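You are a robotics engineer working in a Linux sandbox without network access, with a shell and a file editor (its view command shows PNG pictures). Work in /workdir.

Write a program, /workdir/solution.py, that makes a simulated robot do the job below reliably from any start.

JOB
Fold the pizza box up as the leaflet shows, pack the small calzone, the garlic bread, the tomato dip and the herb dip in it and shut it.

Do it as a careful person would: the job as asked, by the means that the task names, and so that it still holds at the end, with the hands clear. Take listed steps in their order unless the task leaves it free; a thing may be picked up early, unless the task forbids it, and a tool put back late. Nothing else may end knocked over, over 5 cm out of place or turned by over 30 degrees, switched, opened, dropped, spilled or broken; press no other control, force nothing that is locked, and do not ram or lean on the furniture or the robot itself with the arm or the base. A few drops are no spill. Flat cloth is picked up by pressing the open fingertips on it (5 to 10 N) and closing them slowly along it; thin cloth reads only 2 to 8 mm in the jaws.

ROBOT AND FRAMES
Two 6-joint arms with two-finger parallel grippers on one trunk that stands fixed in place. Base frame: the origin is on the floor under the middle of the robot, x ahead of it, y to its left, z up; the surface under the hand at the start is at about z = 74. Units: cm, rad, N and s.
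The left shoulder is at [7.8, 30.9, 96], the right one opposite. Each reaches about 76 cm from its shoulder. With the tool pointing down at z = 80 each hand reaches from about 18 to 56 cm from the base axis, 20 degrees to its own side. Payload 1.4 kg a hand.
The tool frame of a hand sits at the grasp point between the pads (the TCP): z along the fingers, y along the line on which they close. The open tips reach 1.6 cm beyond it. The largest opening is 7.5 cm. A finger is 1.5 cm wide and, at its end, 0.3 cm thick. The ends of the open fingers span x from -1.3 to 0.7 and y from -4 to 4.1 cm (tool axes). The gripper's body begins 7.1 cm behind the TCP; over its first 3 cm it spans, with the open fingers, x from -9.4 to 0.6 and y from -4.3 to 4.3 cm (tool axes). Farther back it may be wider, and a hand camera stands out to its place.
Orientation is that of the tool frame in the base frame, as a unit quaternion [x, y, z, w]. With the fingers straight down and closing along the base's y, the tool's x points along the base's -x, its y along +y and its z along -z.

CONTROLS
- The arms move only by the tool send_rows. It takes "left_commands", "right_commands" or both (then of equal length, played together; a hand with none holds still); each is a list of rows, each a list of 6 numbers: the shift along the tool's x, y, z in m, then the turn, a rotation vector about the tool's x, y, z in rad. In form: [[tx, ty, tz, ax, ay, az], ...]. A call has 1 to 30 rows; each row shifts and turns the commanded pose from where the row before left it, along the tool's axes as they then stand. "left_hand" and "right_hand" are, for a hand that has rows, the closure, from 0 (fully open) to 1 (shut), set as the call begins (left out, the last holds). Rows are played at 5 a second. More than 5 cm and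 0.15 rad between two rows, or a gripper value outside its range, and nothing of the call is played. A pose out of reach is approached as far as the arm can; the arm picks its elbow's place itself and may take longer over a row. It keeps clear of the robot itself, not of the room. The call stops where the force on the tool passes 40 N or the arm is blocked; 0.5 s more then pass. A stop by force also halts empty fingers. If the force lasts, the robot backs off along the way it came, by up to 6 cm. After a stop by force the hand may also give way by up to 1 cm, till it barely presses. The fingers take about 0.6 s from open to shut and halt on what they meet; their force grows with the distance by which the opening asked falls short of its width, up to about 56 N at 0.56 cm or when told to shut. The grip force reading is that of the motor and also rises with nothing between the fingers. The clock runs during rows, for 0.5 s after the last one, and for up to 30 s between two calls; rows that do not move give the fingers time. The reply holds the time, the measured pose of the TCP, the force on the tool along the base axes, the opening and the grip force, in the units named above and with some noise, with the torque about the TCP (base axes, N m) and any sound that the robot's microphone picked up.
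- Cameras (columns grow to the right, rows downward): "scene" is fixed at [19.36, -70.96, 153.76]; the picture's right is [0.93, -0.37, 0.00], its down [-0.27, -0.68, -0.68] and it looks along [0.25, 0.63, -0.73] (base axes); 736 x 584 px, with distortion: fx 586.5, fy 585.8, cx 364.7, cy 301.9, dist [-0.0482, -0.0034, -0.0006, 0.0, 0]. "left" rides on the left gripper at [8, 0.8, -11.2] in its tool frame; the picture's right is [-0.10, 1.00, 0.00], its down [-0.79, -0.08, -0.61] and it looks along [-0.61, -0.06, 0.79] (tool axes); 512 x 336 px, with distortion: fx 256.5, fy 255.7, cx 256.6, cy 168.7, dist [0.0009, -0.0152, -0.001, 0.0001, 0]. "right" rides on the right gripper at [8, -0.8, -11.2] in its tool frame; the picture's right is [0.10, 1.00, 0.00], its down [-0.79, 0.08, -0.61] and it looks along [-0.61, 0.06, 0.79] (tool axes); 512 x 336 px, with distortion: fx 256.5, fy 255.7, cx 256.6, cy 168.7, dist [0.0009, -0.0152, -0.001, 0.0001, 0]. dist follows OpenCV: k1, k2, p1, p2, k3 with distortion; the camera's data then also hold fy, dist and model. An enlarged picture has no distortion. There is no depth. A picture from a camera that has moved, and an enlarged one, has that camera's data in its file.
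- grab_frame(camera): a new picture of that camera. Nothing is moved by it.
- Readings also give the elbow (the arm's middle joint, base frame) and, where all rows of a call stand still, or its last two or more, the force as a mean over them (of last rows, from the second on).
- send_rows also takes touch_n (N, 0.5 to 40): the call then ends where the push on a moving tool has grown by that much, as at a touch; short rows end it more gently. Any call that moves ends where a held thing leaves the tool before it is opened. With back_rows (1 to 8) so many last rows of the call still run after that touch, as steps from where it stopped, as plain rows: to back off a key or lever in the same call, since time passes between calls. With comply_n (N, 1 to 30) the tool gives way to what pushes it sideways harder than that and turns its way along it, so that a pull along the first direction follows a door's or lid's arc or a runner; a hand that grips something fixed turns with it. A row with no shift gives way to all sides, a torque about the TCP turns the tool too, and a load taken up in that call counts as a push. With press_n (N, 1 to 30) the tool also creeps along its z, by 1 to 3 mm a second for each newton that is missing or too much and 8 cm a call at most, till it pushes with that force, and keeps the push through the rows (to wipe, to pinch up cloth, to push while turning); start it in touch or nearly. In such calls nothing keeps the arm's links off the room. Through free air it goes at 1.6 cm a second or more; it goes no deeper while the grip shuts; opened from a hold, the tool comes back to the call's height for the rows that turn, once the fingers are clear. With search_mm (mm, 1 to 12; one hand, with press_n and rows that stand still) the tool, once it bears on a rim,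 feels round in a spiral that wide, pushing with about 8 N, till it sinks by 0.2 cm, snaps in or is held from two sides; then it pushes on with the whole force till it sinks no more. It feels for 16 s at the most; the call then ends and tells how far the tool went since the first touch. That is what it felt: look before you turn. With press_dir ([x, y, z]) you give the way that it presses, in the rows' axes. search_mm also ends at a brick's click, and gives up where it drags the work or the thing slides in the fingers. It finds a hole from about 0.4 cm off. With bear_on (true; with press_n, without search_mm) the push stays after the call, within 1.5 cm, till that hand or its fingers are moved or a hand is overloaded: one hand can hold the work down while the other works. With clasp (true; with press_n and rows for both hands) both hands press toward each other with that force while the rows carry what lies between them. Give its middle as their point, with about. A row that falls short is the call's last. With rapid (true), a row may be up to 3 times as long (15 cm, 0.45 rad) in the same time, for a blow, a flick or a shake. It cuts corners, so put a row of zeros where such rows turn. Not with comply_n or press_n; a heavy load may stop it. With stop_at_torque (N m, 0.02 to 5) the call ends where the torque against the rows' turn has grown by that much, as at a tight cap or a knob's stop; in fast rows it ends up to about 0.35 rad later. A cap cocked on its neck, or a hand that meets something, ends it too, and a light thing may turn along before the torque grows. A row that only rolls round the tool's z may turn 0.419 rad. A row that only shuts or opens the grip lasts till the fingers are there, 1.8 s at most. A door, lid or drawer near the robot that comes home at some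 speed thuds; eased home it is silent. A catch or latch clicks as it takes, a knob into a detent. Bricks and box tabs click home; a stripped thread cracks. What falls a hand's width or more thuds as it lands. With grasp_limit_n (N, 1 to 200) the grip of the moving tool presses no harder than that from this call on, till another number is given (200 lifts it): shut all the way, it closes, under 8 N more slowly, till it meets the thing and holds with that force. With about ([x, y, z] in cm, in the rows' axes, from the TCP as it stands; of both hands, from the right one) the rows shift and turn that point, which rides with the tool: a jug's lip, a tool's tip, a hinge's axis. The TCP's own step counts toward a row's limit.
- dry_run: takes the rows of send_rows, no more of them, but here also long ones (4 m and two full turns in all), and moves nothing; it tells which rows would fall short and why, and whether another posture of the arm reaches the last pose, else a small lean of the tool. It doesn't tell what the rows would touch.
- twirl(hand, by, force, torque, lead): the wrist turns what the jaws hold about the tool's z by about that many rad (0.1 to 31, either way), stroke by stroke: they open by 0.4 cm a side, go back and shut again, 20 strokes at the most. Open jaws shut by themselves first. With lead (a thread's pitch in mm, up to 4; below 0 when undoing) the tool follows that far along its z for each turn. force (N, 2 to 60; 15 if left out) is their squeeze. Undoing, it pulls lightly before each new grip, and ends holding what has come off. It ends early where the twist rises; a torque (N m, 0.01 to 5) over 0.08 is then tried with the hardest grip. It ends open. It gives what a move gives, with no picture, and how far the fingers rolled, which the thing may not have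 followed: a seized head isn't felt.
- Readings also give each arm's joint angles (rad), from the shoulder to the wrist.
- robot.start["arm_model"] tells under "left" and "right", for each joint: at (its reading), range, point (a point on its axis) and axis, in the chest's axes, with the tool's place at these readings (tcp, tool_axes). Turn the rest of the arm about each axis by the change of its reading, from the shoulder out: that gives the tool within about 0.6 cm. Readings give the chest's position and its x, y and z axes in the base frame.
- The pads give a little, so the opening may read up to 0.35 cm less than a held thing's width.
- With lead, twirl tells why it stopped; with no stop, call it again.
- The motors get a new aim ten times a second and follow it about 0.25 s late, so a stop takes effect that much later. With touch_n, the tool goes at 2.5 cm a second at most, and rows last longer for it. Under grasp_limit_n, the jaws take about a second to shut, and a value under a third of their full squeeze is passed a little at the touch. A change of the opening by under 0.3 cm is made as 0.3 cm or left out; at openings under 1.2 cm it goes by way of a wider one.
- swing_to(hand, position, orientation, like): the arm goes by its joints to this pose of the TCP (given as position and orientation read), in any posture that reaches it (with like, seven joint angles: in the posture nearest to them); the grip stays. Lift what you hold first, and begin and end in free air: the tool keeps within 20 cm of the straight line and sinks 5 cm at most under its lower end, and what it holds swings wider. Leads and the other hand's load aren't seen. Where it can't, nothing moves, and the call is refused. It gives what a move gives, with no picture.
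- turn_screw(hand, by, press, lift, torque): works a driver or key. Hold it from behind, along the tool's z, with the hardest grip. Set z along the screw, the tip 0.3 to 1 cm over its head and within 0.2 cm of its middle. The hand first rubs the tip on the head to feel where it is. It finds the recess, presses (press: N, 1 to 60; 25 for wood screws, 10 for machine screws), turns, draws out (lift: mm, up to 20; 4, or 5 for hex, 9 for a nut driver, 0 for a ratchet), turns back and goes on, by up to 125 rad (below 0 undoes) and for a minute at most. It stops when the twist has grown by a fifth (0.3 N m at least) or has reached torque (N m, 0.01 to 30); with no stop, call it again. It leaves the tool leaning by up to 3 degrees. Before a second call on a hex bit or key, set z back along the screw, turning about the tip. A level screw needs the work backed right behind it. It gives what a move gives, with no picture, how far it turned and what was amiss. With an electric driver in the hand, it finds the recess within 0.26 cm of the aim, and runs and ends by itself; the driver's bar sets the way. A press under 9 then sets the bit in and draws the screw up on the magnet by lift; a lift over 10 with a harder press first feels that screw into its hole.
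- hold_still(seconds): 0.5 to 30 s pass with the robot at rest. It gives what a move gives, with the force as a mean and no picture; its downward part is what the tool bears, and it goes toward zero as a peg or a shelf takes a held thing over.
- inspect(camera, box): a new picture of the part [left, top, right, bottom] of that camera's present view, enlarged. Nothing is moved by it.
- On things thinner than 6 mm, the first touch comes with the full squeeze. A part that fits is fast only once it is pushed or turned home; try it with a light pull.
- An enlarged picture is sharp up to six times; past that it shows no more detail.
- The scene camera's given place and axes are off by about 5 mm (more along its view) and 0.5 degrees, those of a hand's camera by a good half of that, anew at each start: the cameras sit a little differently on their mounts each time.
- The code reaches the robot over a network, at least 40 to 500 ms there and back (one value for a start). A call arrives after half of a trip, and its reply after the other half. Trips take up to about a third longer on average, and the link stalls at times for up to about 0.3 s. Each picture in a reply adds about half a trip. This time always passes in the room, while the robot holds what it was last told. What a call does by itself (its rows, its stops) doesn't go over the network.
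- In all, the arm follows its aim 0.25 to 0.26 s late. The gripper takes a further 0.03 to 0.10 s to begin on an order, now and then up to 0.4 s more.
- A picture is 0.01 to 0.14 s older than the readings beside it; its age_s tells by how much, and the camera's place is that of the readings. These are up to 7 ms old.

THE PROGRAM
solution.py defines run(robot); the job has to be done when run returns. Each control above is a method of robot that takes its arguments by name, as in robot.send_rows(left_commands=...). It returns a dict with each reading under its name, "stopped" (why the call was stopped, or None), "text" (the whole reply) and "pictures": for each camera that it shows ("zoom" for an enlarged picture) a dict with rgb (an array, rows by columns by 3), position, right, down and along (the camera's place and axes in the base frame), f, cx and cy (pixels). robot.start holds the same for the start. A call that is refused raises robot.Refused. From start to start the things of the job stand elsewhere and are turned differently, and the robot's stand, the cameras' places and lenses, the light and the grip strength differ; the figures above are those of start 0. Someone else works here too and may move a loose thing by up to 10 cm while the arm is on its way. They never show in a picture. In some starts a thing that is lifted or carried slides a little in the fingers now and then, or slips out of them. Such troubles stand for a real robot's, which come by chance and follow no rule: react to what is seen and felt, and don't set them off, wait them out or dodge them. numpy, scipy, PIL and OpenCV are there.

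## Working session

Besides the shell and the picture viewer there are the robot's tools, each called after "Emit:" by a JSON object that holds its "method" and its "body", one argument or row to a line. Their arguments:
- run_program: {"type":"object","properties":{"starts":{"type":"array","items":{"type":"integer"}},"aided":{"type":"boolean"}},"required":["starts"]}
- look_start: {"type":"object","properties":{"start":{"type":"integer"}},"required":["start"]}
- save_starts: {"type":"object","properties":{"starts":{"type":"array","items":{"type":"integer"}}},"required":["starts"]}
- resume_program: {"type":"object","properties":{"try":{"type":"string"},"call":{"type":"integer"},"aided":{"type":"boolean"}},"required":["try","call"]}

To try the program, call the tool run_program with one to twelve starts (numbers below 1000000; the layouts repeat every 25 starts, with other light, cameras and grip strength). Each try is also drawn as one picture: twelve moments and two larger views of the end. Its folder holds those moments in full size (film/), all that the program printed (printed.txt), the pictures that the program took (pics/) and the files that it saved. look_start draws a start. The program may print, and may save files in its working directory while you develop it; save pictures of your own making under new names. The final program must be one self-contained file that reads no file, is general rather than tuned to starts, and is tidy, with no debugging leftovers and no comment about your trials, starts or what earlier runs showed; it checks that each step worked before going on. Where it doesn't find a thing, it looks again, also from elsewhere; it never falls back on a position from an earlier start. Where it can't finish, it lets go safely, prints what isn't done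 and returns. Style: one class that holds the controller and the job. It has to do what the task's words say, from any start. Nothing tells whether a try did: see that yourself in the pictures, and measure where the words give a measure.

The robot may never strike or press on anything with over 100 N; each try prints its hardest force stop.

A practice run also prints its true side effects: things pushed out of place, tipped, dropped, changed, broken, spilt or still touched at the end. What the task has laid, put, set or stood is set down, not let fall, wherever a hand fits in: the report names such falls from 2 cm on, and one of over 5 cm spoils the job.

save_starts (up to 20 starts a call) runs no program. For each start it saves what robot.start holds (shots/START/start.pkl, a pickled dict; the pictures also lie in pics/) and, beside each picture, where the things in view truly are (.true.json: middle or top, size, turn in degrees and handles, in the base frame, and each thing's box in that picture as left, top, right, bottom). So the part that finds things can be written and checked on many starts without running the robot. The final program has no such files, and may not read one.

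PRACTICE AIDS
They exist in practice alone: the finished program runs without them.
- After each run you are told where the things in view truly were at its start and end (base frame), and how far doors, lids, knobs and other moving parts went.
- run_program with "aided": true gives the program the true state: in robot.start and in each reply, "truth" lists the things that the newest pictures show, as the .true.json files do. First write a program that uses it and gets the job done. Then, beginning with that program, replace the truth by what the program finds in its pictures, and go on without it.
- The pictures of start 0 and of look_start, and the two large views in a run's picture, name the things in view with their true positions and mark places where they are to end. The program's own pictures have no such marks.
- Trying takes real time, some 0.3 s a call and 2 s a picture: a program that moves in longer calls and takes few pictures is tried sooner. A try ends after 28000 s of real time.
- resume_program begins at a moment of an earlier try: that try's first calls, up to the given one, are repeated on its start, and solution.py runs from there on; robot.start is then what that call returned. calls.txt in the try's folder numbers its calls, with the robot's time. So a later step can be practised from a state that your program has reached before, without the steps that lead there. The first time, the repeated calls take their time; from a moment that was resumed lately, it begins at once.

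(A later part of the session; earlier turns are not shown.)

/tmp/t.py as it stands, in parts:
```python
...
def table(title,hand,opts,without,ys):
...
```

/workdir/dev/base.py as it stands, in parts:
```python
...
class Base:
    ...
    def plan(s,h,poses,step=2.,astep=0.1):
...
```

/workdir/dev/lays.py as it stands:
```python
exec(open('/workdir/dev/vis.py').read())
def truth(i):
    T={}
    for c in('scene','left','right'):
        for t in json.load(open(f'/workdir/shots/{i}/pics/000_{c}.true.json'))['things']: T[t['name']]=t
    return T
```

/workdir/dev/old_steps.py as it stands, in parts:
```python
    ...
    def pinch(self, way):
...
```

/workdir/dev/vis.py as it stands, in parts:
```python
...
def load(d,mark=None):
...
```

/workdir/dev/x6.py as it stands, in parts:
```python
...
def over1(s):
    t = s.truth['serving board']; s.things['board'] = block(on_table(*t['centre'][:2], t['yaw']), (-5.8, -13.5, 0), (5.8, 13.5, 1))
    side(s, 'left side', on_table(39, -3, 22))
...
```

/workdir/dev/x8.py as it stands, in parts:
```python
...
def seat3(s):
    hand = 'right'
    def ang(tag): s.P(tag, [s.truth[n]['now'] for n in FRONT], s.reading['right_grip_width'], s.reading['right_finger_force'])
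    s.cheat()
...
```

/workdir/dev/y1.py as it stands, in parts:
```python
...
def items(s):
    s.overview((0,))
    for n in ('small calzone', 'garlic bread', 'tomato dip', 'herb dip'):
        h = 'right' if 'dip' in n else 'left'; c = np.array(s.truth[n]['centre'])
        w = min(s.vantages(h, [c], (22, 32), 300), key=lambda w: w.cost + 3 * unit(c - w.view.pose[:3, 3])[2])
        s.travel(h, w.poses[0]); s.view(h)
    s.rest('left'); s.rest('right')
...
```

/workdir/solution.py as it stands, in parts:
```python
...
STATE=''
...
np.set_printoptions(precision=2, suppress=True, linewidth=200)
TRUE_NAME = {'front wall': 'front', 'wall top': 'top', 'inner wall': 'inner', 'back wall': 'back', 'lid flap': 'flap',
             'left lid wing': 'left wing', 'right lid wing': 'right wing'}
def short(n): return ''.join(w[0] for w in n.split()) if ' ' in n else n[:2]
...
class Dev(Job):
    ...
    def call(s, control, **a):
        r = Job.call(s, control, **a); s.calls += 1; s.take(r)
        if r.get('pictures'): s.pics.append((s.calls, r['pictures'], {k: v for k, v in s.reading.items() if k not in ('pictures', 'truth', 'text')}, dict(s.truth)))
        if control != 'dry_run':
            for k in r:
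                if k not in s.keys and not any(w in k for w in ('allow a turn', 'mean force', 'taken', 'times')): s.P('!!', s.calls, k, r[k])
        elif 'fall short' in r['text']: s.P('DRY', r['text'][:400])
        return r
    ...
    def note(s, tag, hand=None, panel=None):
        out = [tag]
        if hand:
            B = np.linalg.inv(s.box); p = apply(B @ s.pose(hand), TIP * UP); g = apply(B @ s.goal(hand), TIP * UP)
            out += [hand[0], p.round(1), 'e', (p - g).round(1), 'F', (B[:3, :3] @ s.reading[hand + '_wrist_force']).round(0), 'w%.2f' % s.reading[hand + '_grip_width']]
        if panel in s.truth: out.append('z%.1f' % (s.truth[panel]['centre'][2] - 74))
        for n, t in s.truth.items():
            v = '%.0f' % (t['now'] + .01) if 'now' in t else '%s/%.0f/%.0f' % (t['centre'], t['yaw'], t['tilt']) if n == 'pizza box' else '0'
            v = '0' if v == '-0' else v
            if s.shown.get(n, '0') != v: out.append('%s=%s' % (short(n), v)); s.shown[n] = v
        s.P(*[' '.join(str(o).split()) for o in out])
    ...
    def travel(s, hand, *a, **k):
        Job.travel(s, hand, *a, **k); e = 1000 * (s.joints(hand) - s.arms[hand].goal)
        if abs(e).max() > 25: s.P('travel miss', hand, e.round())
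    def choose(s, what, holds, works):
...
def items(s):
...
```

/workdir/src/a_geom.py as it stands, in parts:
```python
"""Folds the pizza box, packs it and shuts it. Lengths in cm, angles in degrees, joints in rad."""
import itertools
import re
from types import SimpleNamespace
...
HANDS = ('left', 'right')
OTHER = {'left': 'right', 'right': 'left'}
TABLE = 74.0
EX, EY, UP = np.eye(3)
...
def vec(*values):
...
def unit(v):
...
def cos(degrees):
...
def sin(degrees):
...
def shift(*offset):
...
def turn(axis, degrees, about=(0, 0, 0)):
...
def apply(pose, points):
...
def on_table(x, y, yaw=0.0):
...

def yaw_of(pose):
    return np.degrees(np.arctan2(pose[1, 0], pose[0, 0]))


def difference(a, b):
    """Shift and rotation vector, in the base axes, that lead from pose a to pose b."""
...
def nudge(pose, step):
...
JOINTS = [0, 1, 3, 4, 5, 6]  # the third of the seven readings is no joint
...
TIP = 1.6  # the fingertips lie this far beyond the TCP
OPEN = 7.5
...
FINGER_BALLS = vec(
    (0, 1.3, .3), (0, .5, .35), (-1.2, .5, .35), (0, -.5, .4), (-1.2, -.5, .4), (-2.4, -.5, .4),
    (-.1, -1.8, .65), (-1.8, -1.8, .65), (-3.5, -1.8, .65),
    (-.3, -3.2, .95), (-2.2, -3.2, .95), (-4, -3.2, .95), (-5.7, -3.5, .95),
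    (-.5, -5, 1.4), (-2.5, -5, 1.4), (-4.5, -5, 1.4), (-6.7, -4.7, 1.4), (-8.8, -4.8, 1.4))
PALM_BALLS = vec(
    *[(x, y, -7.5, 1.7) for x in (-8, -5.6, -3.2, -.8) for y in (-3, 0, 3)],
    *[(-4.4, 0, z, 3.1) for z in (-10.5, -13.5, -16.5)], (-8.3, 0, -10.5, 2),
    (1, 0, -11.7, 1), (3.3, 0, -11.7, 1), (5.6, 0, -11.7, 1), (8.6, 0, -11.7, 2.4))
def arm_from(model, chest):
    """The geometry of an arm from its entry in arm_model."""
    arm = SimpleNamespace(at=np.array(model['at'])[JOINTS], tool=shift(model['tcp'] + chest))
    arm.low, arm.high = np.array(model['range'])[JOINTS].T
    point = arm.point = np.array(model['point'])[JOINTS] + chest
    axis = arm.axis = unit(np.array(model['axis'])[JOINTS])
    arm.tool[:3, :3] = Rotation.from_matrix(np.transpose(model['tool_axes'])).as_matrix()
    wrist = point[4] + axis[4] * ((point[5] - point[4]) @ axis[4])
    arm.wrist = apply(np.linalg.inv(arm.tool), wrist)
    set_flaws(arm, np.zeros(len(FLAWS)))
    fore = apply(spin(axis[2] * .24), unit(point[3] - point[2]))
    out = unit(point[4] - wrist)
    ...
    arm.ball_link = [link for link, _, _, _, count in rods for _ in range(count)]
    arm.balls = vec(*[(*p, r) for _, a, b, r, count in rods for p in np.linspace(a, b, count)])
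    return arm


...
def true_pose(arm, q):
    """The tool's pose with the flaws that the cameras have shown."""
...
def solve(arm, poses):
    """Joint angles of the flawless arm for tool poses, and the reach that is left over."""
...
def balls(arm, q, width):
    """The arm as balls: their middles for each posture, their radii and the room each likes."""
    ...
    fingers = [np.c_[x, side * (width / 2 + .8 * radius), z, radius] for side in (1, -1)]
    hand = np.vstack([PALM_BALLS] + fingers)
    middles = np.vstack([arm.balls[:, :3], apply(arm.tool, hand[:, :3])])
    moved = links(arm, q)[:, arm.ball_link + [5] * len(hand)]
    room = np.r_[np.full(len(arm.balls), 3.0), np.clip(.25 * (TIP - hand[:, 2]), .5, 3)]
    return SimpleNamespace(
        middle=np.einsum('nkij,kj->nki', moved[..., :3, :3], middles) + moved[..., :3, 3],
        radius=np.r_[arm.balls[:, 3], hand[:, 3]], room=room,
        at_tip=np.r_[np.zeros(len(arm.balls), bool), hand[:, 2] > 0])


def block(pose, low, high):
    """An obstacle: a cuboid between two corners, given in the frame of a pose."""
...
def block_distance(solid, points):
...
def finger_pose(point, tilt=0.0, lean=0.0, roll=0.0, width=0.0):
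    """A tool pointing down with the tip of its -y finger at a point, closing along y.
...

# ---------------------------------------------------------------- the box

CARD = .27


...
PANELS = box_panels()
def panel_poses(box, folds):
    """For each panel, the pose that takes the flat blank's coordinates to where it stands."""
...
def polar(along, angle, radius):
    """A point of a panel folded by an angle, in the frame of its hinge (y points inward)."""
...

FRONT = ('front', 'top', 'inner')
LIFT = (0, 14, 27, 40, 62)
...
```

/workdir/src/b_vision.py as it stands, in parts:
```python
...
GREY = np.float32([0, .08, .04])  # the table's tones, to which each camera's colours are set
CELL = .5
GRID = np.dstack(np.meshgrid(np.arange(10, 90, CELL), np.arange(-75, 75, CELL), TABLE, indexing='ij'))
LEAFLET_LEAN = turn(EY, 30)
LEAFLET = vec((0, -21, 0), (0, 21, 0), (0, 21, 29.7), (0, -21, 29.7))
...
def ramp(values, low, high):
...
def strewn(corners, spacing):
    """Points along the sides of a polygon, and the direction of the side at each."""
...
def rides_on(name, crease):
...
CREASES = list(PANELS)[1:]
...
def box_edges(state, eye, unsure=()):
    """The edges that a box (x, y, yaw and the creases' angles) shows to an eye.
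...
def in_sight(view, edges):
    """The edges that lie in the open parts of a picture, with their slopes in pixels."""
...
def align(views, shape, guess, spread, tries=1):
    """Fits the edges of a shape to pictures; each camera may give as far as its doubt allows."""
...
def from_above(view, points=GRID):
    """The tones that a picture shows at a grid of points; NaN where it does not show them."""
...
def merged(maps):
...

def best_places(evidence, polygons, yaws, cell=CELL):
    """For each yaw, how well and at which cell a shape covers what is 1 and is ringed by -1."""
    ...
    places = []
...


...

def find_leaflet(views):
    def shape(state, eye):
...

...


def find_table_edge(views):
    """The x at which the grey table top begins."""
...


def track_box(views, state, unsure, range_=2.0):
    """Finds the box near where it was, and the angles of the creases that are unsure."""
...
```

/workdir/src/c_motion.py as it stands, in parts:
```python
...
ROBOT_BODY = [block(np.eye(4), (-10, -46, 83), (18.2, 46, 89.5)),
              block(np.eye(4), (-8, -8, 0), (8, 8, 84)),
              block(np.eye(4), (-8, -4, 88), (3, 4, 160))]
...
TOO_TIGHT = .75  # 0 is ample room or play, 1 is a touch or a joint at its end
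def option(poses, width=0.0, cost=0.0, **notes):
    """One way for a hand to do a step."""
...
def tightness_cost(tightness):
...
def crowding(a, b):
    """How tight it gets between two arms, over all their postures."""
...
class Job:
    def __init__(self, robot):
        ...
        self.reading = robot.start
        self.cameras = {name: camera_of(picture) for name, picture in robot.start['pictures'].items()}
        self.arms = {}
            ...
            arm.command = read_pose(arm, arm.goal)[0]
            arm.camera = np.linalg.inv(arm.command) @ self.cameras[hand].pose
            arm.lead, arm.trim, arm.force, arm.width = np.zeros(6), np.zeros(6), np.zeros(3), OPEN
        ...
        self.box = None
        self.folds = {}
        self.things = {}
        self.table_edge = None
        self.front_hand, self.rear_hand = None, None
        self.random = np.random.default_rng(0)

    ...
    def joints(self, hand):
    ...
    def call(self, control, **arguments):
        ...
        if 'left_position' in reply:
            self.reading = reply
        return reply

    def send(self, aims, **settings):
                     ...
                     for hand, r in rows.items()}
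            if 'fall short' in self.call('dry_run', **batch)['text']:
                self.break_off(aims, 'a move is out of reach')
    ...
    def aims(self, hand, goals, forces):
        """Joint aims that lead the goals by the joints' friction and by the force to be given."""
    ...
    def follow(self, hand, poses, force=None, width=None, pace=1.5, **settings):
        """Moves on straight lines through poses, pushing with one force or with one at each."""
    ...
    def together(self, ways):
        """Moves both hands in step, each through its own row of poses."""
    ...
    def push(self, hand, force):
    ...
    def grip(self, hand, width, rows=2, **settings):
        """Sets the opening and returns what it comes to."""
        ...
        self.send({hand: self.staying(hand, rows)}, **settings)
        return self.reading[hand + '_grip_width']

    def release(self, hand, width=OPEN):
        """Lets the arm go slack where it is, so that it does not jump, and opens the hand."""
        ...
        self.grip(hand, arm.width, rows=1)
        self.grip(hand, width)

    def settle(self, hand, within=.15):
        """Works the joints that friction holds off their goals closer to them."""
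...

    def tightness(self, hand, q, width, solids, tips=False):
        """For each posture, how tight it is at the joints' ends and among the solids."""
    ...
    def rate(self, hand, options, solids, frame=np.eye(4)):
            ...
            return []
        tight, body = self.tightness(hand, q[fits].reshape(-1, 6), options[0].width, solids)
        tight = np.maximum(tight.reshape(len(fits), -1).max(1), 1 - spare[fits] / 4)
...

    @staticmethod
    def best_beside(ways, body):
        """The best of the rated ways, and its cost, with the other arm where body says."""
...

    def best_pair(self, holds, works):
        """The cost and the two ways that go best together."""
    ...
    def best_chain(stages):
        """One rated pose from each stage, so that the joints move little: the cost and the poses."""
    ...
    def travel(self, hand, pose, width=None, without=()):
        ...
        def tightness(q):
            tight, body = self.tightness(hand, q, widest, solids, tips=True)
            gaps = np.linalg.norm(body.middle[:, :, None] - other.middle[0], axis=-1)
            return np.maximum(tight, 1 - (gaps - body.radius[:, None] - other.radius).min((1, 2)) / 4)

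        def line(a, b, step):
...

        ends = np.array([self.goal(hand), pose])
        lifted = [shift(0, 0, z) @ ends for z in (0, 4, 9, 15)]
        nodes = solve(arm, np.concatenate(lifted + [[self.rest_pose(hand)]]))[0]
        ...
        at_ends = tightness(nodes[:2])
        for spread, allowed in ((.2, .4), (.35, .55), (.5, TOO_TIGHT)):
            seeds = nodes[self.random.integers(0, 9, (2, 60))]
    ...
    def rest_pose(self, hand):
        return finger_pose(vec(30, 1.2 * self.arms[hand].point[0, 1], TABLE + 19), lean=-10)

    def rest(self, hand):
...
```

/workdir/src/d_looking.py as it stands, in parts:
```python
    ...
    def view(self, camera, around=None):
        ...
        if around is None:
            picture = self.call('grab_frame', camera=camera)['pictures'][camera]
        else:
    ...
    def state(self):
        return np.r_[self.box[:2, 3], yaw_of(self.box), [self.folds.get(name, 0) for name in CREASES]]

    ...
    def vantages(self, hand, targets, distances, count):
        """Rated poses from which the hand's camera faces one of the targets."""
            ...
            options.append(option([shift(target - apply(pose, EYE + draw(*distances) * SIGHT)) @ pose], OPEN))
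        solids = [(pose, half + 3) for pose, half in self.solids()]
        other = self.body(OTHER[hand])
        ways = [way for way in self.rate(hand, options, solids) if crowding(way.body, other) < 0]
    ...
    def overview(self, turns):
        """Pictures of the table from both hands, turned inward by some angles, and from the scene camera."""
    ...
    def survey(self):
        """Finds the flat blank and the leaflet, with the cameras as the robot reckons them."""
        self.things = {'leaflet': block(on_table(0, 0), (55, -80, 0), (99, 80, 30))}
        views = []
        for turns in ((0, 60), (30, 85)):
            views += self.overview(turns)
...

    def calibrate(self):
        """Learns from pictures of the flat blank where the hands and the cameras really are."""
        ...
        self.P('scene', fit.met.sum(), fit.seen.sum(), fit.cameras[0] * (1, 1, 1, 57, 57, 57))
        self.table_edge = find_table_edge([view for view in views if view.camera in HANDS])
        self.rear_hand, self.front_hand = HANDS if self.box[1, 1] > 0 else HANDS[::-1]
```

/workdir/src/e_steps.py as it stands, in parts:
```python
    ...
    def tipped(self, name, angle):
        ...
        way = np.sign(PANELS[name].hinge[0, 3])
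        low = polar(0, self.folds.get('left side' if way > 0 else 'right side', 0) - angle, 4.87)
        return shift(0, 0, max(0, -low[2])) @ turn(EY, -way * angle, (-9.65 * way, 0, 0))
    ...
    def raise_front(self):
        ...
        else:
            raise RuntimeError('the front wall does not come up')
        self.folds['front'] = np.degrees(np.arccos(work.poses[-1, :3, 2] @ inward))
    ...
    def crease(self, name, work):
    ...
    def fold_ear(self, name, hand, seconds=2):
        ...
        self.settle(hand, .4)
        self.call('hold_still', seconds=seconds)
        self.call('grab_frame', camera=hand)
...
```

```bash
cd /workdir && python3 - <<'E'
s=open('src/b_vision.py').read()
a=s.index('def best_places');b=s.index('def find_leaflet')
s=s[:a]+'''def best_places(evidence, grid, polygons, yaws, rim):
    """For each yaw, where on the grid a shape holds most evidence and a rim around it least."""
    cell = grid[1, 0, 0] - grid[0, 0, 0]
    half = int((max(np.linalg.norm(polygon, axis=1).max() for polygon in polygons) + rim) / cell) + 1
    places = []
    for yaw in yaws:
        mask = np.zeros((2 * half + 1,) * 2, np.float32)
        for polygon in polygons:
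            corners = apply(turn(UP, yaw), polygon)[:, 1::-1] / cell + half
            cv2.fillPoly(mask, [np.int32(16 * corners)], 1, shift=4)
        around = cv2.dilate(mask, np.ones((3, 3)), iterations=round(rim / cell)) - mask
        scores = cv2.filter2D(np.float32(evidence), -1, mask / mask.sum() - around / around.sum())
        x, y, _ = grid[np.unravel_index(scores.argmax(), scores.shape)]
        places.append((scores.max(), x, y, yaw))
    return sorted(places, reverse=True)


def brownness(tones):
    return ramp(tones[..., 1], .2, .42)


def find_blank(views):
    evidence = merged([brownness(from_above(view)) - .5 for view in views])
    places = best_places(evidence, GRID, [panel.corners for panel in PANELS.values()], range(-180, 180, 5), 2)
    flat = np.zeros(len(CREASES))
    fits = [align(views, box_edges, np.r_[place[1:], flat], np.r_[2, 2, 4, flat + .01], 60)
            for place in places[:6]]
    return max(fits, key=lambda fit: fit.score)


def find_item(views, item, grid):
    """How well the item is seen, and its x, y and yaw, if it lies on the grid's plane."""
    maps = []
    for view in views:
        tones = from_above(view, grid + item.seen_at * UP)
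        maps.append(item.likeness(tones[..., 2], tones[..., 1] - tones[..., 2]))
    return best_places(merged(maps), grid, [item.outline], item.yaws, 1)[0]


'''+s[b:]
s=s.replace('''GRID = np.dstack(np.meshgrid(np.arange(10, 90, CELL), np.arange(-75, 75, CELL), TABLE, indexing='ij'))
''','''GRID = table_grid((10, -75), (90, 75), CELL)
''')
open('src/b_vision.py','w').write(s)
s=open('src/a_geom.py').read()
s=s.replace('''def yaw_of''','''def table_grid(low, high, cell):
    return np.dstack(np.meshgrid(*map(np.arange, low, high, (cell, cell)), TABLE, indexing='ij'))


def yaw_of''')
s=s[:s.index("FRONT = ('front'")]+'''# ---------------------------------------------------------------- what goes into it

def oval(length, width, start=0, end=360):
    angles = np.linspace(start, end, 25)
    return np.c_[length / 2 * cos(angles), width / 2 * sin(angles), 0 * angles]


def dip(place, likeness):
    return SimpleNamespace(
        size=vec(4.8, 4.8, 2.9), outline=np.vstack([oval(4.7, 4.7), oval(3.9, 3.9)]), seen_at=2.9,
        yaws=[0], squeeze=10, place=place, likeness=likeness)


# An item is known by an outline, at a height, with a likeness in log(red/green) and log(green/blue).
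ITEMS = {
    'calzone': SimpleNamespace(
        size=vec(10.4, 5.4, 3), outline=oval(8.8, 8.8, 0, 180) - 2.3 * EY, seen_at=2,
        yaws=range(0, 360, 4), squeeze=4.5, place=(-4, 2.8),
        likeness=lambda red, yellow: ramp(red, .26, .36) * ramp(yellow, .2, .3)),
    'garlic bread': SimpleNamespace(
        size=vec(10.4, 4.5, 2.4), outline=oval(10.6, 4.6), seen_at=1.5,
        yaws=range(0, 180, 4), squeeze=4.5, place=(4, 2.8),
        likeness=lambda red, yellow: ramp(yellow - red, .14, .22) * ramp(red, 0, .06)),
    'tomato dip': dip((-4.5, -5.4), lambda red, yellow: ramp(red - yellow, .1, .4)),
    'herb dip': dip((4.5, -5.4), lambda red, yellow: ramp(-red, 0, .2))}
BOARD = SimpleNamespace(
    size=vec(27, 11.5, 1), outline=vec((-1, -1, 0), (1, -1, 0), (1, 1, 0), (-1, 1, 0)) * (13.5, 5.75, 0),
    seen_at=1, yaws=range(0, 180, 3), likeness=lambda red, yellow: ramp(red + yellow, .2, .42))

'''
open('src/a_geom.py','w').write(s)
exec(open('/workdir/dev/vis.py').read())
for d in sorted(glob.glob('runs/064*')):
    J,V=load(d,'calibrate');T=V[-1].truth;b=T['pizza box'];G=J.box@np.linalg.inv(on_table(*b['centre'][:2],b['yaw']))
    o=[]
    for v,n,m in zip(V[-4:],('small calzone','garlic bread','tomato dip','herb dip'),ITEMS):
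        c=apply(G,T[n]['centre']);z=('dip' not in n)*UP;tr=vec(0,*c[:2],T[n]['yaw']+yaw_of(G))
        r=find_item(V[-7:-4],ITEMS[m],GRID[:140]+z);f=find_item([v],ITEMS[m],table_grid(c[:2]-14,c[:2]+14,.15)+z)
        e=f-tr;e[3]=(e[3]+90)%180-90;e[1:3]=apply(turn(UP,-f[3]),[*e[1:3],0])[:2];o.append('%s %s'%((r-tr)[:3].round(1),e[:3 if 'dip' in n else 4].round(1)))
    t=T['serving board'];c=apply(G,t['centre']);r=find_item(V[-7:-4],BOARD,table_grid(c[:2]-25,c[:2]+20,.5))-vec(0,*c[:2],t['yaw']+90+yaw_of(G));r[3]=(r[3]+90)%180-90
    print(d[13:],*[' '.join(x.split())+' |' for x in o],r.round(1))
E
```

```text
t0 [ 0.8 -0.1 1.1] [ 0.9 0.2 -0.7 0.5] | [0.8 0.9 0.7] [ 0.8 -0.1 -1. -3.5] | [ 0.5 -0.3 0.2] [0.7 0.1 0.2] | [ 0.4 -0.2 0. ] [ 0.7 -0.1 0.2] | [0.9 0.  1.  0.5]
t11 [ 0.9 -0.6 -0. ] [ 0.9 -0.3 -0.1 -1. ] | [ 0.8 -0.6 0.1] [ 0.9 -0.2 0.3 3. ] | [ 0.3 -0.2 0.1] [ 0.8 0.4 -0.2] | [0.2 0.5 4.2] [ 0.6 0.4 -0.4] | [ 0.9 -0.5  0.   1. ]
t12 [ 0.8 -0.3 0.1] [0.9 0. 0.1 0.1] | [ 0.8 -0.1 0.5] [0.9 0.2 0.4 3.1] | [ 0.3 -0.2 0.3] [ 0.8 -0.1 -0.2] | [ 0.2 -4.2 -1.3] [0.6 0.2 0.1] | [ 0.9 -0.5  0.5 -1.9]
t19 [ 0.2 -3.1 -13. ] [ 0.9 -0.2 -0.8 -1. ] | [ 0.8 -0.6 0.2] [ 0.8 0.4 0.3 -1. ] | [ 0.5 0.2 -0.2] [ 0.7 0.4 -0.2] | [ 0.3 0.1 -0.4] [ 0.7 0.4 -0.1] | [ 0.7 -1.   0.5  2. ]
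t22 [ 0.8 -0.1 -0.4] [ 0.9 0.5 -0. -0.3] | [0.8 0.3 0.1] [ 0.8 0.2 -0.4 -4.3] | [ 0.6 -0.2 0.2] [ 0.8 -0.1 -0. ] | [ 0.4 -0.4 0.1] [0.7 0.1 0.1] | [ 0.9  0.   0.  -0.3]
t5 [ 0.7 -0.6 0.1] [ 0.9 0.6 -0.5 -0.7] | [ 0.9 -0.1 0.4] [ 0.9 0.4 -0.1 -0.7] | [ 0.4 0.2 -0.3] [ 0.7 0.1 -0.1] | [ 0.3 -0.1 -0.3] [ 0.6 0.2 -0.1] | [0.8 0.  0.  1.3]
```

```bash
cd /workdir && for r in 042 045 049; do echo "# $r"; grep -v '^ *[~^]*$' runs/${r}_*/log.txt | cut -c1-150 | tail -28; done; grep -n "def handle" -A12 dev/x9.py
```

```text
# 042
plan ears 25 6 hold 0.1 work 2.0 crowd 0.33
left back ear 6 1.9693357293376865 -8 -40 0
ear l [-3.5 8.5 3. ] e [0.4 0. 0.1] F [ 1. -0. -1.] w7.49 pb=[39.5, -4.4, 74.1]/19/0 ls=79 lfe=79 lbe=120 fr=12 to=1 lw=1 rfe=82 rs=88 rbe=-12 rw=1
right back ear 6 0.9225000000000001 0 40 180
ear l [3.6 8.7 2.3] e [ 0. 0.2 -0.1] F [-1. 2. -0.] w7.49 lbe=68 rs=82 rbe=123
seen pb=[39.5, -4.4, 74.2]/19/0 rbe=71
== ears: call 306, 322 s
plan the front wall 137 14 hold 0.4 work 0.0 crowd 0.04
lifted r [ 0.9 -13. 7.1] e [-0.6 2.6 -0.3] F [-0. -1. -1.] w5.07 pb=[39.5, -4.4, 74.1]/19/0 fr=51 to=3 in=2
upright r [ 1.3 -8.9 3.1] e [-0.2 0.3 -0.3] F [ 0. -3. 2.] w5.07 lfe=84 fr=69 to=4 in=3 rfe=85
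pinched r [ 1.2 -9.9 3. ] e [-0.3 0.1 -0.2] F [-3. -1. 0.] w0.20 ls=78 lfe=103 fr=93 to=-1 in=-1 rfe=110 rs=81
seen lfe=79 fr=52 to=1 in=1 rfe=82
== front2: call 344, 364 s
0.43741710670587153
roll r [ 1.7 -12.6 7.1] e [-0.3 0.2 -0.6] F [ 2. -3. -2.] w5.46 lfe=91 fr=91 to=3 in=2 rfe=90
roll r [ 1.7 -11.5 7. ] e [-0.3 -0.7 -0.5] F [ 2. -6. 0.] w5.46 lfe=106 fr=93 to=11 in=8 rfe=112
roll r [ 1.6 -10.4 6.3] e [-0.4 -0.9 -0. ] F [-0. -5. 5.] w5.46 lfe=113 fr=94 to=30 in=12 rfe=124
roll r [ 1.6 -9.5 5. ] e [-0.4 -0.5 0.6] F [-1. -5. 10.] w5.46 ls=79 lfe=116 to=58 rfe=123 rs=80
roll r [ 1.7 -9. 5.4] e [-0.3 -0.5 1.5] F [ 1. -6. 11.] w4.13 ls=80 to=61 rfe=119
roll r [ 1.6 -8.6 5.3] e [-0.4 0. 2.3] F [-3. -5. 21.] w3.31 ls=81 lfe=118 to=63 in=13 rs=81
roll r [ 1.7 -8.3 5.5] e [-0.3 0.8 3.1] F [-5. -3. 19.] w2.42 ls=82 fr=93 to=65 rs=82
roll r [ 1.7 -8. 5.4] e [-0.3 1.6 3.4] F [-3. -1. 23.] w1.33 ls=83 lfe=119 to=69 rs=83
squeezed r [ 1.8 -7.9 5.3] e [-0.2 1.7 3.3] F [-3. -0. 19.] w0.00 ls=86 lfe=118 fr=92 to=75 in=10 rfe=118 rs=86
seen ls=85 lfe=84 fr=54 to=42 in=1 rfe=85
== roll: call 382, 397 s
# 045
roll r [ 1.1 -9. 4.6] e [-0.4 -0.1 -0.2] F [-1. -3. 6.] w5.50 pb=[39.5, -4.4, 74.1]/19/0 ls=87 lfe=98 lbe=68 fr=91 to=78 in=12 lw=1 rfe=97 rs=87 rbe=7
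roll r [ 1.1 -8.6 2.1] e [-0.4 0.6 -0.7] F [-1. 0. 7.] w5.54 ls=91 lfe=93 to=98 in=27 rfe=93 rs=91
roll r [ 1.2 -8.1 1.9] e [-0.3 0.5 -0.5] F [-3. -0. 5.] w4.21 lfe=92 in=32 rfe=92
roll r [ 1.2 -8.5 1.7] e [-0.3 0.2 -0. ] F [-4. -1. 6.] w3.28 lfe=91 in=45 rfe=91
roll r [ 1.2 -9.1 1.6] e [-0.3 0. 0.4] F [-1. 0. 10.] w2.34 lfe=90 in=59 rfe=90
squeezed r [ 1.3 -9.5 1.7] e [-0.2 0.2 0.5] F [ 2. -1. 7.] w1.52 ls=89 fr=90 to=76 in=92 rs=89
squeezed r [ 1.3 -9.5 1.7] e [-0.2 0.2 0.5] F [ 2. -2. 7.] w1.44 to=74 in=96
up r [ 1.3 -9.6 1.8] e [-0.2 0.2 0.6] F [ 1. -0. 1.] w1.36 to=73 in=98
down r [ 1.2 -9.9 1.6] e [-0.3 -0.1 0.4] F [ 4. 2. 15.] w0.86 ls=88 to=71 in=109 rs=88
seen to=70 in=108
== roll2: call 413, 427 s
# 049
around r [-5.1 -9.8 1.2] e [-0.1 0. -0.1] F [ 0. 0. -1.] w3.00 pb=[39.6, -4.2, 74.1]/19/0 ls=88 lfe=90 lbe=68 fr=90 to=70 in=109 lw=1 rfe=90 rs=88 rbe
pinched [89.9, 71.2, 108.9] 0.9 9.2
press 5 l [ 8. -9.5 5.4] e [-0. 0.1 -0.1] F [-1. 0. 6.] w0.00 pb=[39.6, -4.2, 74.2]/19/0 to=71
 [89.9, 71.4, 108.8] 0.9 9.1
press 10 l [ 7.9 -9.4 5.2] e [-0.1 0.1 -0.3] F [-0. -1. 12.] w0.00
 [89.9, 71.4, 108.7] 0.9 9.1
press 15 l [ 7.5 -9.2 4.7] e [-0.5 0.3 -0.8] F [-1. -0. 19.] w0.00 ls=89 to=73 in=107 rs=89
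 [89.8, 73.2, 107.0] 0.94 9.7
press 20 l [ 7.3 -9.1 4.4] e [-0.7 0.5 -1.2] F [ 0. -1. 21.] w0.00 to=76 in=105
 [89.8, 75.8, 104.5] 0.94 9.7
!! 534 heard click, click
!! 534 stops so far 1
!! 534 stopped in row 2 (left hand) the arm was blocked; the commanded pose is now the measured one
_ not in s.done: step(s); s.mark(step.__name__)
  File "solution.py", line 972, in seat3
    s.push('left', -f * UP); s.note('press %d' % f, 'left'); ang('')
  File "solution.py", line 455, in push
    self.follow(hand, self.goal(hand), force)
  File "solution.py", line 447, in follow
    self.send({hand: self.aims(hand, solve_true(arm, way), pushes)}, **settings)
  File "solution.py", line 908, in send
    Job.send(s, aims, **k)
  File "solution.py", line 407, in send
    self.break_off(aims, 'a move was stopped')
  File "solution.py", line 414, in break_off
    raise RuntimeError(why)
RuntimeError: a move was stopped
end to=80 in=100
44:def handle(s):
45-    s.rest('right'); s.cheat()
46-    H = s.box @ s.hinge('front'); free = s.solids(FRONT + ('left front ear', 'right front ear'))
47-    w = s.rate('right', [option([H @ finger_pose(vec(0, .35, z), 0, lean, roll) for z in (7, 1.5)], 3, lean ** 2 / 200) for roll in (0, 180) for lean in range(-20, 21, 10)], free)[0]
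48-    s.travel('right', w.poses[0], 4); s.follow('right', w.poses[1]); s.settle('right'); s.grip('right', 0, 3, grasp_limit_n=200)
49-    s.carry('right', on_table(40, -12, 13)); s.cheat(); s.note('carried', 'right')
50-
51-def wing_options(s, name):
52-    hinge = s.hinge(name); way = np.sign(hinge[0, 3]); options = []
53-    for lean in (90, 75, 60):
54-        held = finger_pose(vec(3.2 * way, 0, 2.0), 0, way * lean, 90 + 90 * way)
55-        turned = [turn(EX, 90 - a) @ held for a in (0, 50, 100, 146, 90)]; away = shift(0, 0, -5.5)
56-        options.append(option(hinge @ [turned[0] @ away, *turned, turned[-1] @ away], 1., (90 - lean) / 100, lean=lean))
```

```bash
cd /workdir && grep -v '^ *[~^]*$' runs/050_*/log.txt | cut -c1-110 | paste -sd' ' | fold -w 3000
```

```text
around r [ 0. -9.9 1.6] e [ 0. -0.1 -0.1] F [-0. 0. -2.] w3.00 pb=[39.6, -4.5, 74.2]/19/0 ls=88 lfe=90 lbe=68  pinched [89.9, 70.9, 109.2] 0.9 9.0 press 12 r [ 0.2 -9.8 1.7] e [ 0.2 -0.1 -0. ] F [ 1. -0. 5.] w0.90 pb=[39.6, -4.4, 74.2]/19/0 to=71  [89.9, 71.0, 109.1] 0.9 8.8 press 20 r [ 0.2 -9.8 1.6] e [ 0.2 -0.1 -0.1] F [-0. -0. 9.] w0.94 to=72 in=108  [89.9, 72.0, 108.1] 0.94 8.6 !! 518 heard click, click press 26 r [ 0.2 -9.8 1.5] e [ 0.2 -0. -0.2] F [ 0. 0. 15.] w0.94 ls=89 to=81 in=100 rs=89  [89.8, 80.7, 99.8] 0.94 10.1 press 32 r [-0. -9.8 0.3] e [-0. -0. -1.4] F [ 1. 0. 15.] w0.94 pb=[39.5, -4.4, 74.2]/19/0 in=99  [89.6, 81.3, 99.1] 0.94 10.4 open [89.5, 80.8, 98.2] 3.0 0.0 around r [-0.3 -9.7 1.7] e [-0.3 0. -0. ] F [ 1. -0. -1.] w3.00 in=98 pinched [89.6, 81.3, 99.2] 0.9 34.6 press 12 r [-0.7 -9.8 1.5] e [-0.7 0. -0.3] F [ 4. -1. 9.] w0.90 pb=[39.5, -4.5, 74.1]/19/0 in=99  [89.7, 81.3, 99.2] 0.9 34.4 press 20 r [-0.8 -9.7 1.4] e [-0.8 0. -0.4] F [ 3. -1. 17.] w0.90  [89.7, 81.3, 99.2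] 0.9 34.4 press 26 r [-1. -9.8 1.2] e [-1. 0. -0.6] F [ 3. -0. 20.] w0.90  [89.7, 81.3, 99.2] 0.9 34.6 press 32 r [-1.1 -9.8 1.1] e [-1.1 0. -0.6] F [ 2. 0. 26.] w0.90 pb=[39.5, -4.5, 74.2]/19/0  [89.7, 81.3, 99.2] 0.9 34.4 open [89.5, 80.7, 98.4] 2.96 0.0 press 10 r [-0.7 -9.7 5.1] e [-0.7 -0.1 -0.3] F [-2. 0. 12.] w7.45 in=98  [89.6, 80.7, 98.4] 7.45 0.0 press 18 r [-0.7 -9.6 5. ] e [-0.7 -0.1 -0.5] F [-4. 1. 20.] w7.45 to=84 in=95  [89.6, 84.4, 94.8] 7.45 0.1 press 25 r [-1. -9.7 4.5] e [-1. -0.1 -0.9] F [-3. -0. 26.] w7.45 to=88 in=91  [89.7, 88.1, 91.1] 7.45 0.2 press 32 r [-1.1 -9.7 4.3] e [-1.1 -0.1 -1.1] F [-6. -0. 32.] w7.45  [89.7, 88.1, 91.1] 7.45 0.1 off [89.4, 88.2, 91.0] 7.49 0.0 == seat3: call 578, 572 s
```

```bash
cd /workdir && cp src/e_steps.py dev/old_steps2.py && python3 - <<'E'
s=open('src/a_geom.py').read()
s=s.replace("import itertools\n","import functools\nimport itertools\n")
s=s.replace("""    hand = np.vstack([PALM_BALLS] + fingers)
""","""    hand = np.vstack([PALM_BALLS, *fingers, arm.load])
""")
s=s.replace("""    room = np.r_[np.full(len(arm.balls), 3.0), np.clip(.25 * (TIP - hand[:, 2]), .5, 3)]
""","""    behind = np.r_[np.full(len(arm.balls), 99), TIP - hand[:, 2]]
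    behind[len(behind) - len(arm.load):] = 99
""")
s=s.replace("""        radius=np.r_[arm.balls[:, 3], hand[:, 3]], room=room,
        at_tip=np.r_[np.zeros(len(arm.balls), bool), hand[:, 2] > 0])
""","""        radius=np.r_[arm.balls[:, 3], hand[:, 3]], room=(behind / 4).clip(.5, 3), at_tip=behind < TIP)
""")
s=s.replace("""for p in np.linspace(a, b, count)])
    return arm""","""for p in np.linspace(a, b, count)])
    arm.load = np.zeros((0, 4))
    return arm""")
s=s.replace('''# ---------------------------------------------------------------- what goes into it
''','''FRONT = ('front', 'top', 'inner', 'left front ear', 'right front ear')
LID = ('back', 'lid', 'flap', 'left wing', 'right wing')
# Rolling the inner wall in: y and z of the inner fingertip, tilt, opening, and force in y and z.
HOOK = ((-10, 10, 25, 5.5, 0, 0), (-9.3, 4.3, 25, 5.5, 0, 0), (-5.9, 5.7, 25, 5.5, 0, 0),
        (-3, 7.8, 22, 5.5, 1.5, .5), (0, 8.5, 20, 5.5, 2, 0), (2, 8.3, 20, 5.5, 2.5, -.5),
        (3.3, 7.1, 20, 5.5, 2, -2), (3.7, 5.2, 20, 5.5, 1.5, -3), (3.7, 4.2, 14, 4.2, 2, -3),
        (3.2, 3.1, 7, 3.4, 2, -3), (2.3, 2.2, 0, 2.4, 2, -2), (1.2, 1.8, 0, 1.3, 2, 0))
TUCK = ((-4.5, 12, 20, 5.5, 0, 0), (-4, 8.2, 20, 5.5, 0, 0), (-2.7, 8.2, 20, 5.5, 1, 0),
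        (.8, 8.2, 20, 5.5, 2, -.5), (3.3, 6.8, 15, 5.5, 3, -1.5), (4, 5.1, 10, 5.5, 1.6, -4),
        (3.8, 2.9, 5, 5.5, .7, -6), (3.7, 2.4, 3, 4.2, .7, -5), (3.1, 1.6, 0, 3.3, .7, -4),
        (2.2, 1, 0, 2.3, 1, -2), (.4, 1, 0, 0, 0, 0))
# Swinging the lid over: the angles of back wall and lid, how far from the flap's crease the
# fingertip pushes, its tilt, the opening and the force.
SWING = ((24, 30, 4.5, 60, 0, 1), (38, 36, 9, 58, 0, 1), (52, 42, 13, 52, 0, 2),
         (72, 42, 14.5, 45, 0, 3), (86, 40, 14.5, 40, 0, 3), (88, 40, 14, 28, 0, 3),
         (90, 42, 14, 28, 6.3, 3), (90, 54, 14, 32, 6.3, 3), (90, 64, 14, 36, 6.3, 3),
         (90, 78, 14, 26, 6.3, 3))


def flap_crease(back, lid):
    return panel_poses(np.eye(4), {'back': back, 'lid': lid})['lid'] @ PANELS['flap'].hinge


# ---------------------------------------------------------------- what goes into it
''')
s=s.replace("yaws=[0], squeeze=10","yaws=[0], squeeze=6.5")
open('src/a_geom.py','w').write(s)

s=open('src/c_motion.py').read()
s=s.replace("""        self.folds = {}
        self.things = {}
        self.table_edge = None
        self.front_hand, self.rear_hand = None, None
""","""        self.folds = dict.fromkeys(CREASES, 0.0)
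        self.things, self.places = {}, {}
        self.bare_table, self.table_edge = None, None
        self.front_hand, self.rear_hand, self.near, self.far = None, None, None, None
        self.holder, self.held_at = None, None
        self.clicks = 0
""")
s=s.replace("""            self.reading = reply
        return reply""","""            self.reading = reply
        self.clicks += str(reply.get('heard')).count('click')
        return reply""")
s=s.replace('''    def release(self''','''    def pinch(self, hand, squeeze=200, rows=3):
        """Shuts the hand with at most that force, and returns the width of what it holds."""
        return self.grip(hand, 0, rows, grasp_limit_n=squeeze)

    def release(self''')
s=s.replace("""        self.grip(hand, width)

    def settle""","""        self.grip(hand, width, grasp_limit_n=200)

    def back_off(self, hand, distance):
        self.follow(hand, self.goal(hand) @ shift(0, 0, -distance), 0)

    def settle""")
a=s.index("    def tightness(self");b=s.index("    @staticmethod\n    def best_beside")
s=s[:a]+'''    def gaps(self, hand, q, width, solids):
        """The arm's balls in some postures, their gaps to the solids, and the joints' play."""
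        arm = self.arms[hand]
        body = balls(arm, q, width)
        gap = np.min([block_distance(solid, body.middle) for solid in solids], 0)
        for solid in ROBOT_BODY:
            gap[:, 5:] = np.minimum(gap[:, 5:], block_distance(solid, body.middle[:, 5:]))
        return body, gap - body.radius, np.minimum(q - arm.low, arm.high - q).min(1)

    def rate(self, hand, options, solids, frame=np.eye(4)):
        """The options, given in a frame, that the hand can carry out: the cheapest first."""
        arm = self.arms[hand]

        def reach(poses, margin):
            q, spare = solve(arm, poses)
            q, spare = q.reshape(len(poses), -1, 6), spare.reshape(len(poses), -1).min(1)
            return q, spare, (spare > 8 * margin) & ((q > arm.low + margin) & (q < arm.high - margin)).all((1, 2))

        if not options:
            return []
        poses = frame @ np.array([way.poses for way in options])
        q, _, fits = reach(poses, 0)
        if not fits.any():
            return []
        options, poses, q = itertools.compress(options, fits), poses[fits], q[fits].reshape(-1, 6)
        body, gaps, play = self.gaps(hand, q, next(iter(options := list(options))).width, solids)
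        tight = np.maximum((1 - gaps / body.room)[:, ~body.at_tip].max(1), 1 - play / .4)
        q, spare, fits = reach(poses @ np.linalg.inv(true_pose(arm, q)).reshape(poses.shape) @ poses, .06)
        tight = np.maximum(tight.reshape(len(poses), -1).max(1), .8 - spare / 5)
        rated = []
        for k, middle in enumerate(np.split(body.middle, len(poses))):
            if fits[k] and tight[k] <= TOO_TIGHT:
                way = SimpleNamespace(**vars(options[k]), hand=hand, q=q[k])
                way.poses, way.cost = poses[k], way.cost + tightness_cost(tight[k])
                way.body = SimpleNamespace(middle=middle, radius=body.radius)
                rated.append(way)
        return sorted(rated, key=lambda way: way.cost)

'''.replace("options, poses, q = itertools.compress(options, fits),","options, poses, q = list(itertools.compress(options, fits)),").replace("next(iter(options := list(options))).width","options[0].width")+s[b:]
s=s.replace('''    def best_pair''','''    def best(self, hand, options, without=(), alone=False, frame=None):
        """The best of the options, given in the frame of the box, beside the other arm or alone."""
        ways = self.rate(hand, options, self.solids(without), self.box if frame is None else frame)
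        other = self.arms[OTHER[hand]]
        cost, way = self.best_beside(ways, balls(other, other.parked if alone else other.goal, other.width))
        if cost > 25:
            raise RuntimeError('the %s hand cannot get at its work' % hand)
        way.cost = cost
        return way

    def best_pair''')
s=s.replace("""            tight, body = self.tightness(hand, q, widest, solids, tips=True)
            gaps = np.linalg.norm(body.middle[:, :, None] - other.middle[0], axis=-1)
            return np.maximum(tight, 1 - (gaps - body.radius[:, None] - other.radius).min((1, 2)) / 4)
""","""            body, gaps, play = self.gaps(hand, q, widest, solids)
            apart = (cdist(body.middle.reshape(-1, 3), other.middle[0]) - other.radius).min(1)
            gaps = np.minimum(gaps, apart.reshape(gaps.shape) - body.radius)
            return 1 - np.minimum(gaps.min(1) / 4, play / .3)
""")
s=s.replace("""        ends = np.array([self.goal(hand), pose])
""","""        if arm.force.any():
            self.push(hand, 0)
        ends = np.array([self.goal(hand), pose])
""")
s=s.replace("((.2, .4), (.35, .55), (.5, TOO_TIGHT))","((.2, .3), (.35, .55), (.5, .8))")
s=s.replace("""        return finger_pose(vec(30, 1.2 * self.arms[hand].point[0, 1], TABLE + 19), lean=-10)
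""","""        y = self.arms[hand].point[0, 1]
        return shift(29, 1.25 * y, TABLE + 19) @ turn(UP, -35 * np.sign(y)) @ finger_pose(0, lean=-10)
""")
s=s.replace("""            arm.camera = np.linalg""","""            arm.parked = solve(arm, self.rest_pose(hand))[0]
            arm.camera = np.linalg""")
open('src/c_motion.py','w').write(s)

s=open('src/b_vision.py').read()
a=s.index('def find_table_edge');b=s.index('def track_box')
s=s[:a]+'''def find_table(views):
    """In which cells of the grid the grey table top is bare, and the x at which it begins."""
    maps = []
    for tones in map(from_above, views):
        grey = (abs(tones[..., 1] - GREY[1]) < .12) & (tones[..., 0] > merged(tones[..., 0].ravel()) - .35)
        maps.append(np.where(np.isnan(tones[..., 0]), np.nan, grey))
    profile = merged(np.hstack(maps).T)[GRID[:, 0, 0] < 42]
    rises = np.convolve(profile, np.repeat([1, -1], 4), 'valid')
    return merged(maps) > .3, GRID[rises.argmax() + 4, 0, 0]


'''+s[b:]
open('src/b_vision.py','w').write(s)

s=open('src/d_looking.py').read()
s=s.replace("[self.folds.get(name, 0) for name in CREASES]","list(self.folds.values())")
s=s.replace("((0, 60), (30, 85))","((-35, 25), (-5, 50))")
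s=s.replace("""(99, 80, 30))}
""","""(99, 80, 30)),
                       'unseen things': block(on_table(0, 0), (0, -99, 0), (99, 99, 4))}
""")
s=s.replace("""        solids = [(pose, half + 3) for pose, half in self.solids()]
""","""        solids = [(pose, half + 3) for pose, half in self.solids(['unseen things'])] + self.solids()
""")
a=s.index("        self.table_edge = find_table_edge")
s=s[:a]+'''        self.rear_hand, self.front_hand = self.near, self.far = HANDS if self.box[1, 1] > 0 else HANDS[::-1]
        self.bare_table, self.table_edge = find_table([view for view in views if view.camera in HANDS])

    def look(self, hand, *names):
        """Takes a free hand over the box, and measures where that stands and how it is folded."""
        wanted = np.r_[[True] * 3, np.isin(CREASES, names)]
        spread = np.r_[np.r_[.3, .3, 1, np.full(len(CREASES), 9)][wanted], np.repeat([.08, .004], 3)]

        def merit(way):
            edges = in_sight(way.view, box_edges(self.state(), way.view.pose[:3, 3]))
            slopes = np.c_[edges.slopes[:, wanted], edges.camera_slopes] * spread
            firmness = slopes.T * edges.weight * (.1 + .3 * edges.bare) @ slopes + np.eye(len(spread))
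            left = np.diag(np.linalg.inv(firmness))[:-6]
            return -np.log(left).sum() - way.cost / 2 - abs(way.q - self.arms[hand].goal).max()

        views = []
        for range_ in (2, 4, 7):
            ways = self.vantages(hand, [self.corners(names or ['base']).mean(0)], (20 + range_, 32 + range_), 200)
            self.travel(hand, max(ways[:40], key=merit).poses[0], OPEN)
            views = views or [self.view(OTHER[hand]), self.view('scene', self.corners())]
            views.append(self.view(hand))
            fit = track_box(views, self.state(), names, range_)
            self.tracked(fit, names)
            if fit.met.sum() > .55 * fit.seen.sum() > 20:
                self.box = on_table(*fit.state[:3])
                for name, angle in zip(CREASES, fit.state[3:]):
                    if name in names or self.folds[name] > 5:
                        self.folds[name] = angle
                return
        raise RuntimeError('the box does not look as it should')

    def set_place(self, name, pose):
        size = {**ITEMS, 'board': BOARD}[name].size
        self.places[name], self.things[name] = pose, block(pose, size * (-.5, -.5, 0), size * (.5, .5, 1))

    def side_of(self, name):
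        return HANDS[int(self.places[name][1, 3] < 0)]

    def search(self, names, turns=(-35,)):
        """Finds roughly where items lie, anywhere on the table."""
        views = self.overview(turns)
        for name in names:
            _, *place = find_item(views, ITEMS[name], table_grid((self.table_edge, -70), (80, 70), .3))
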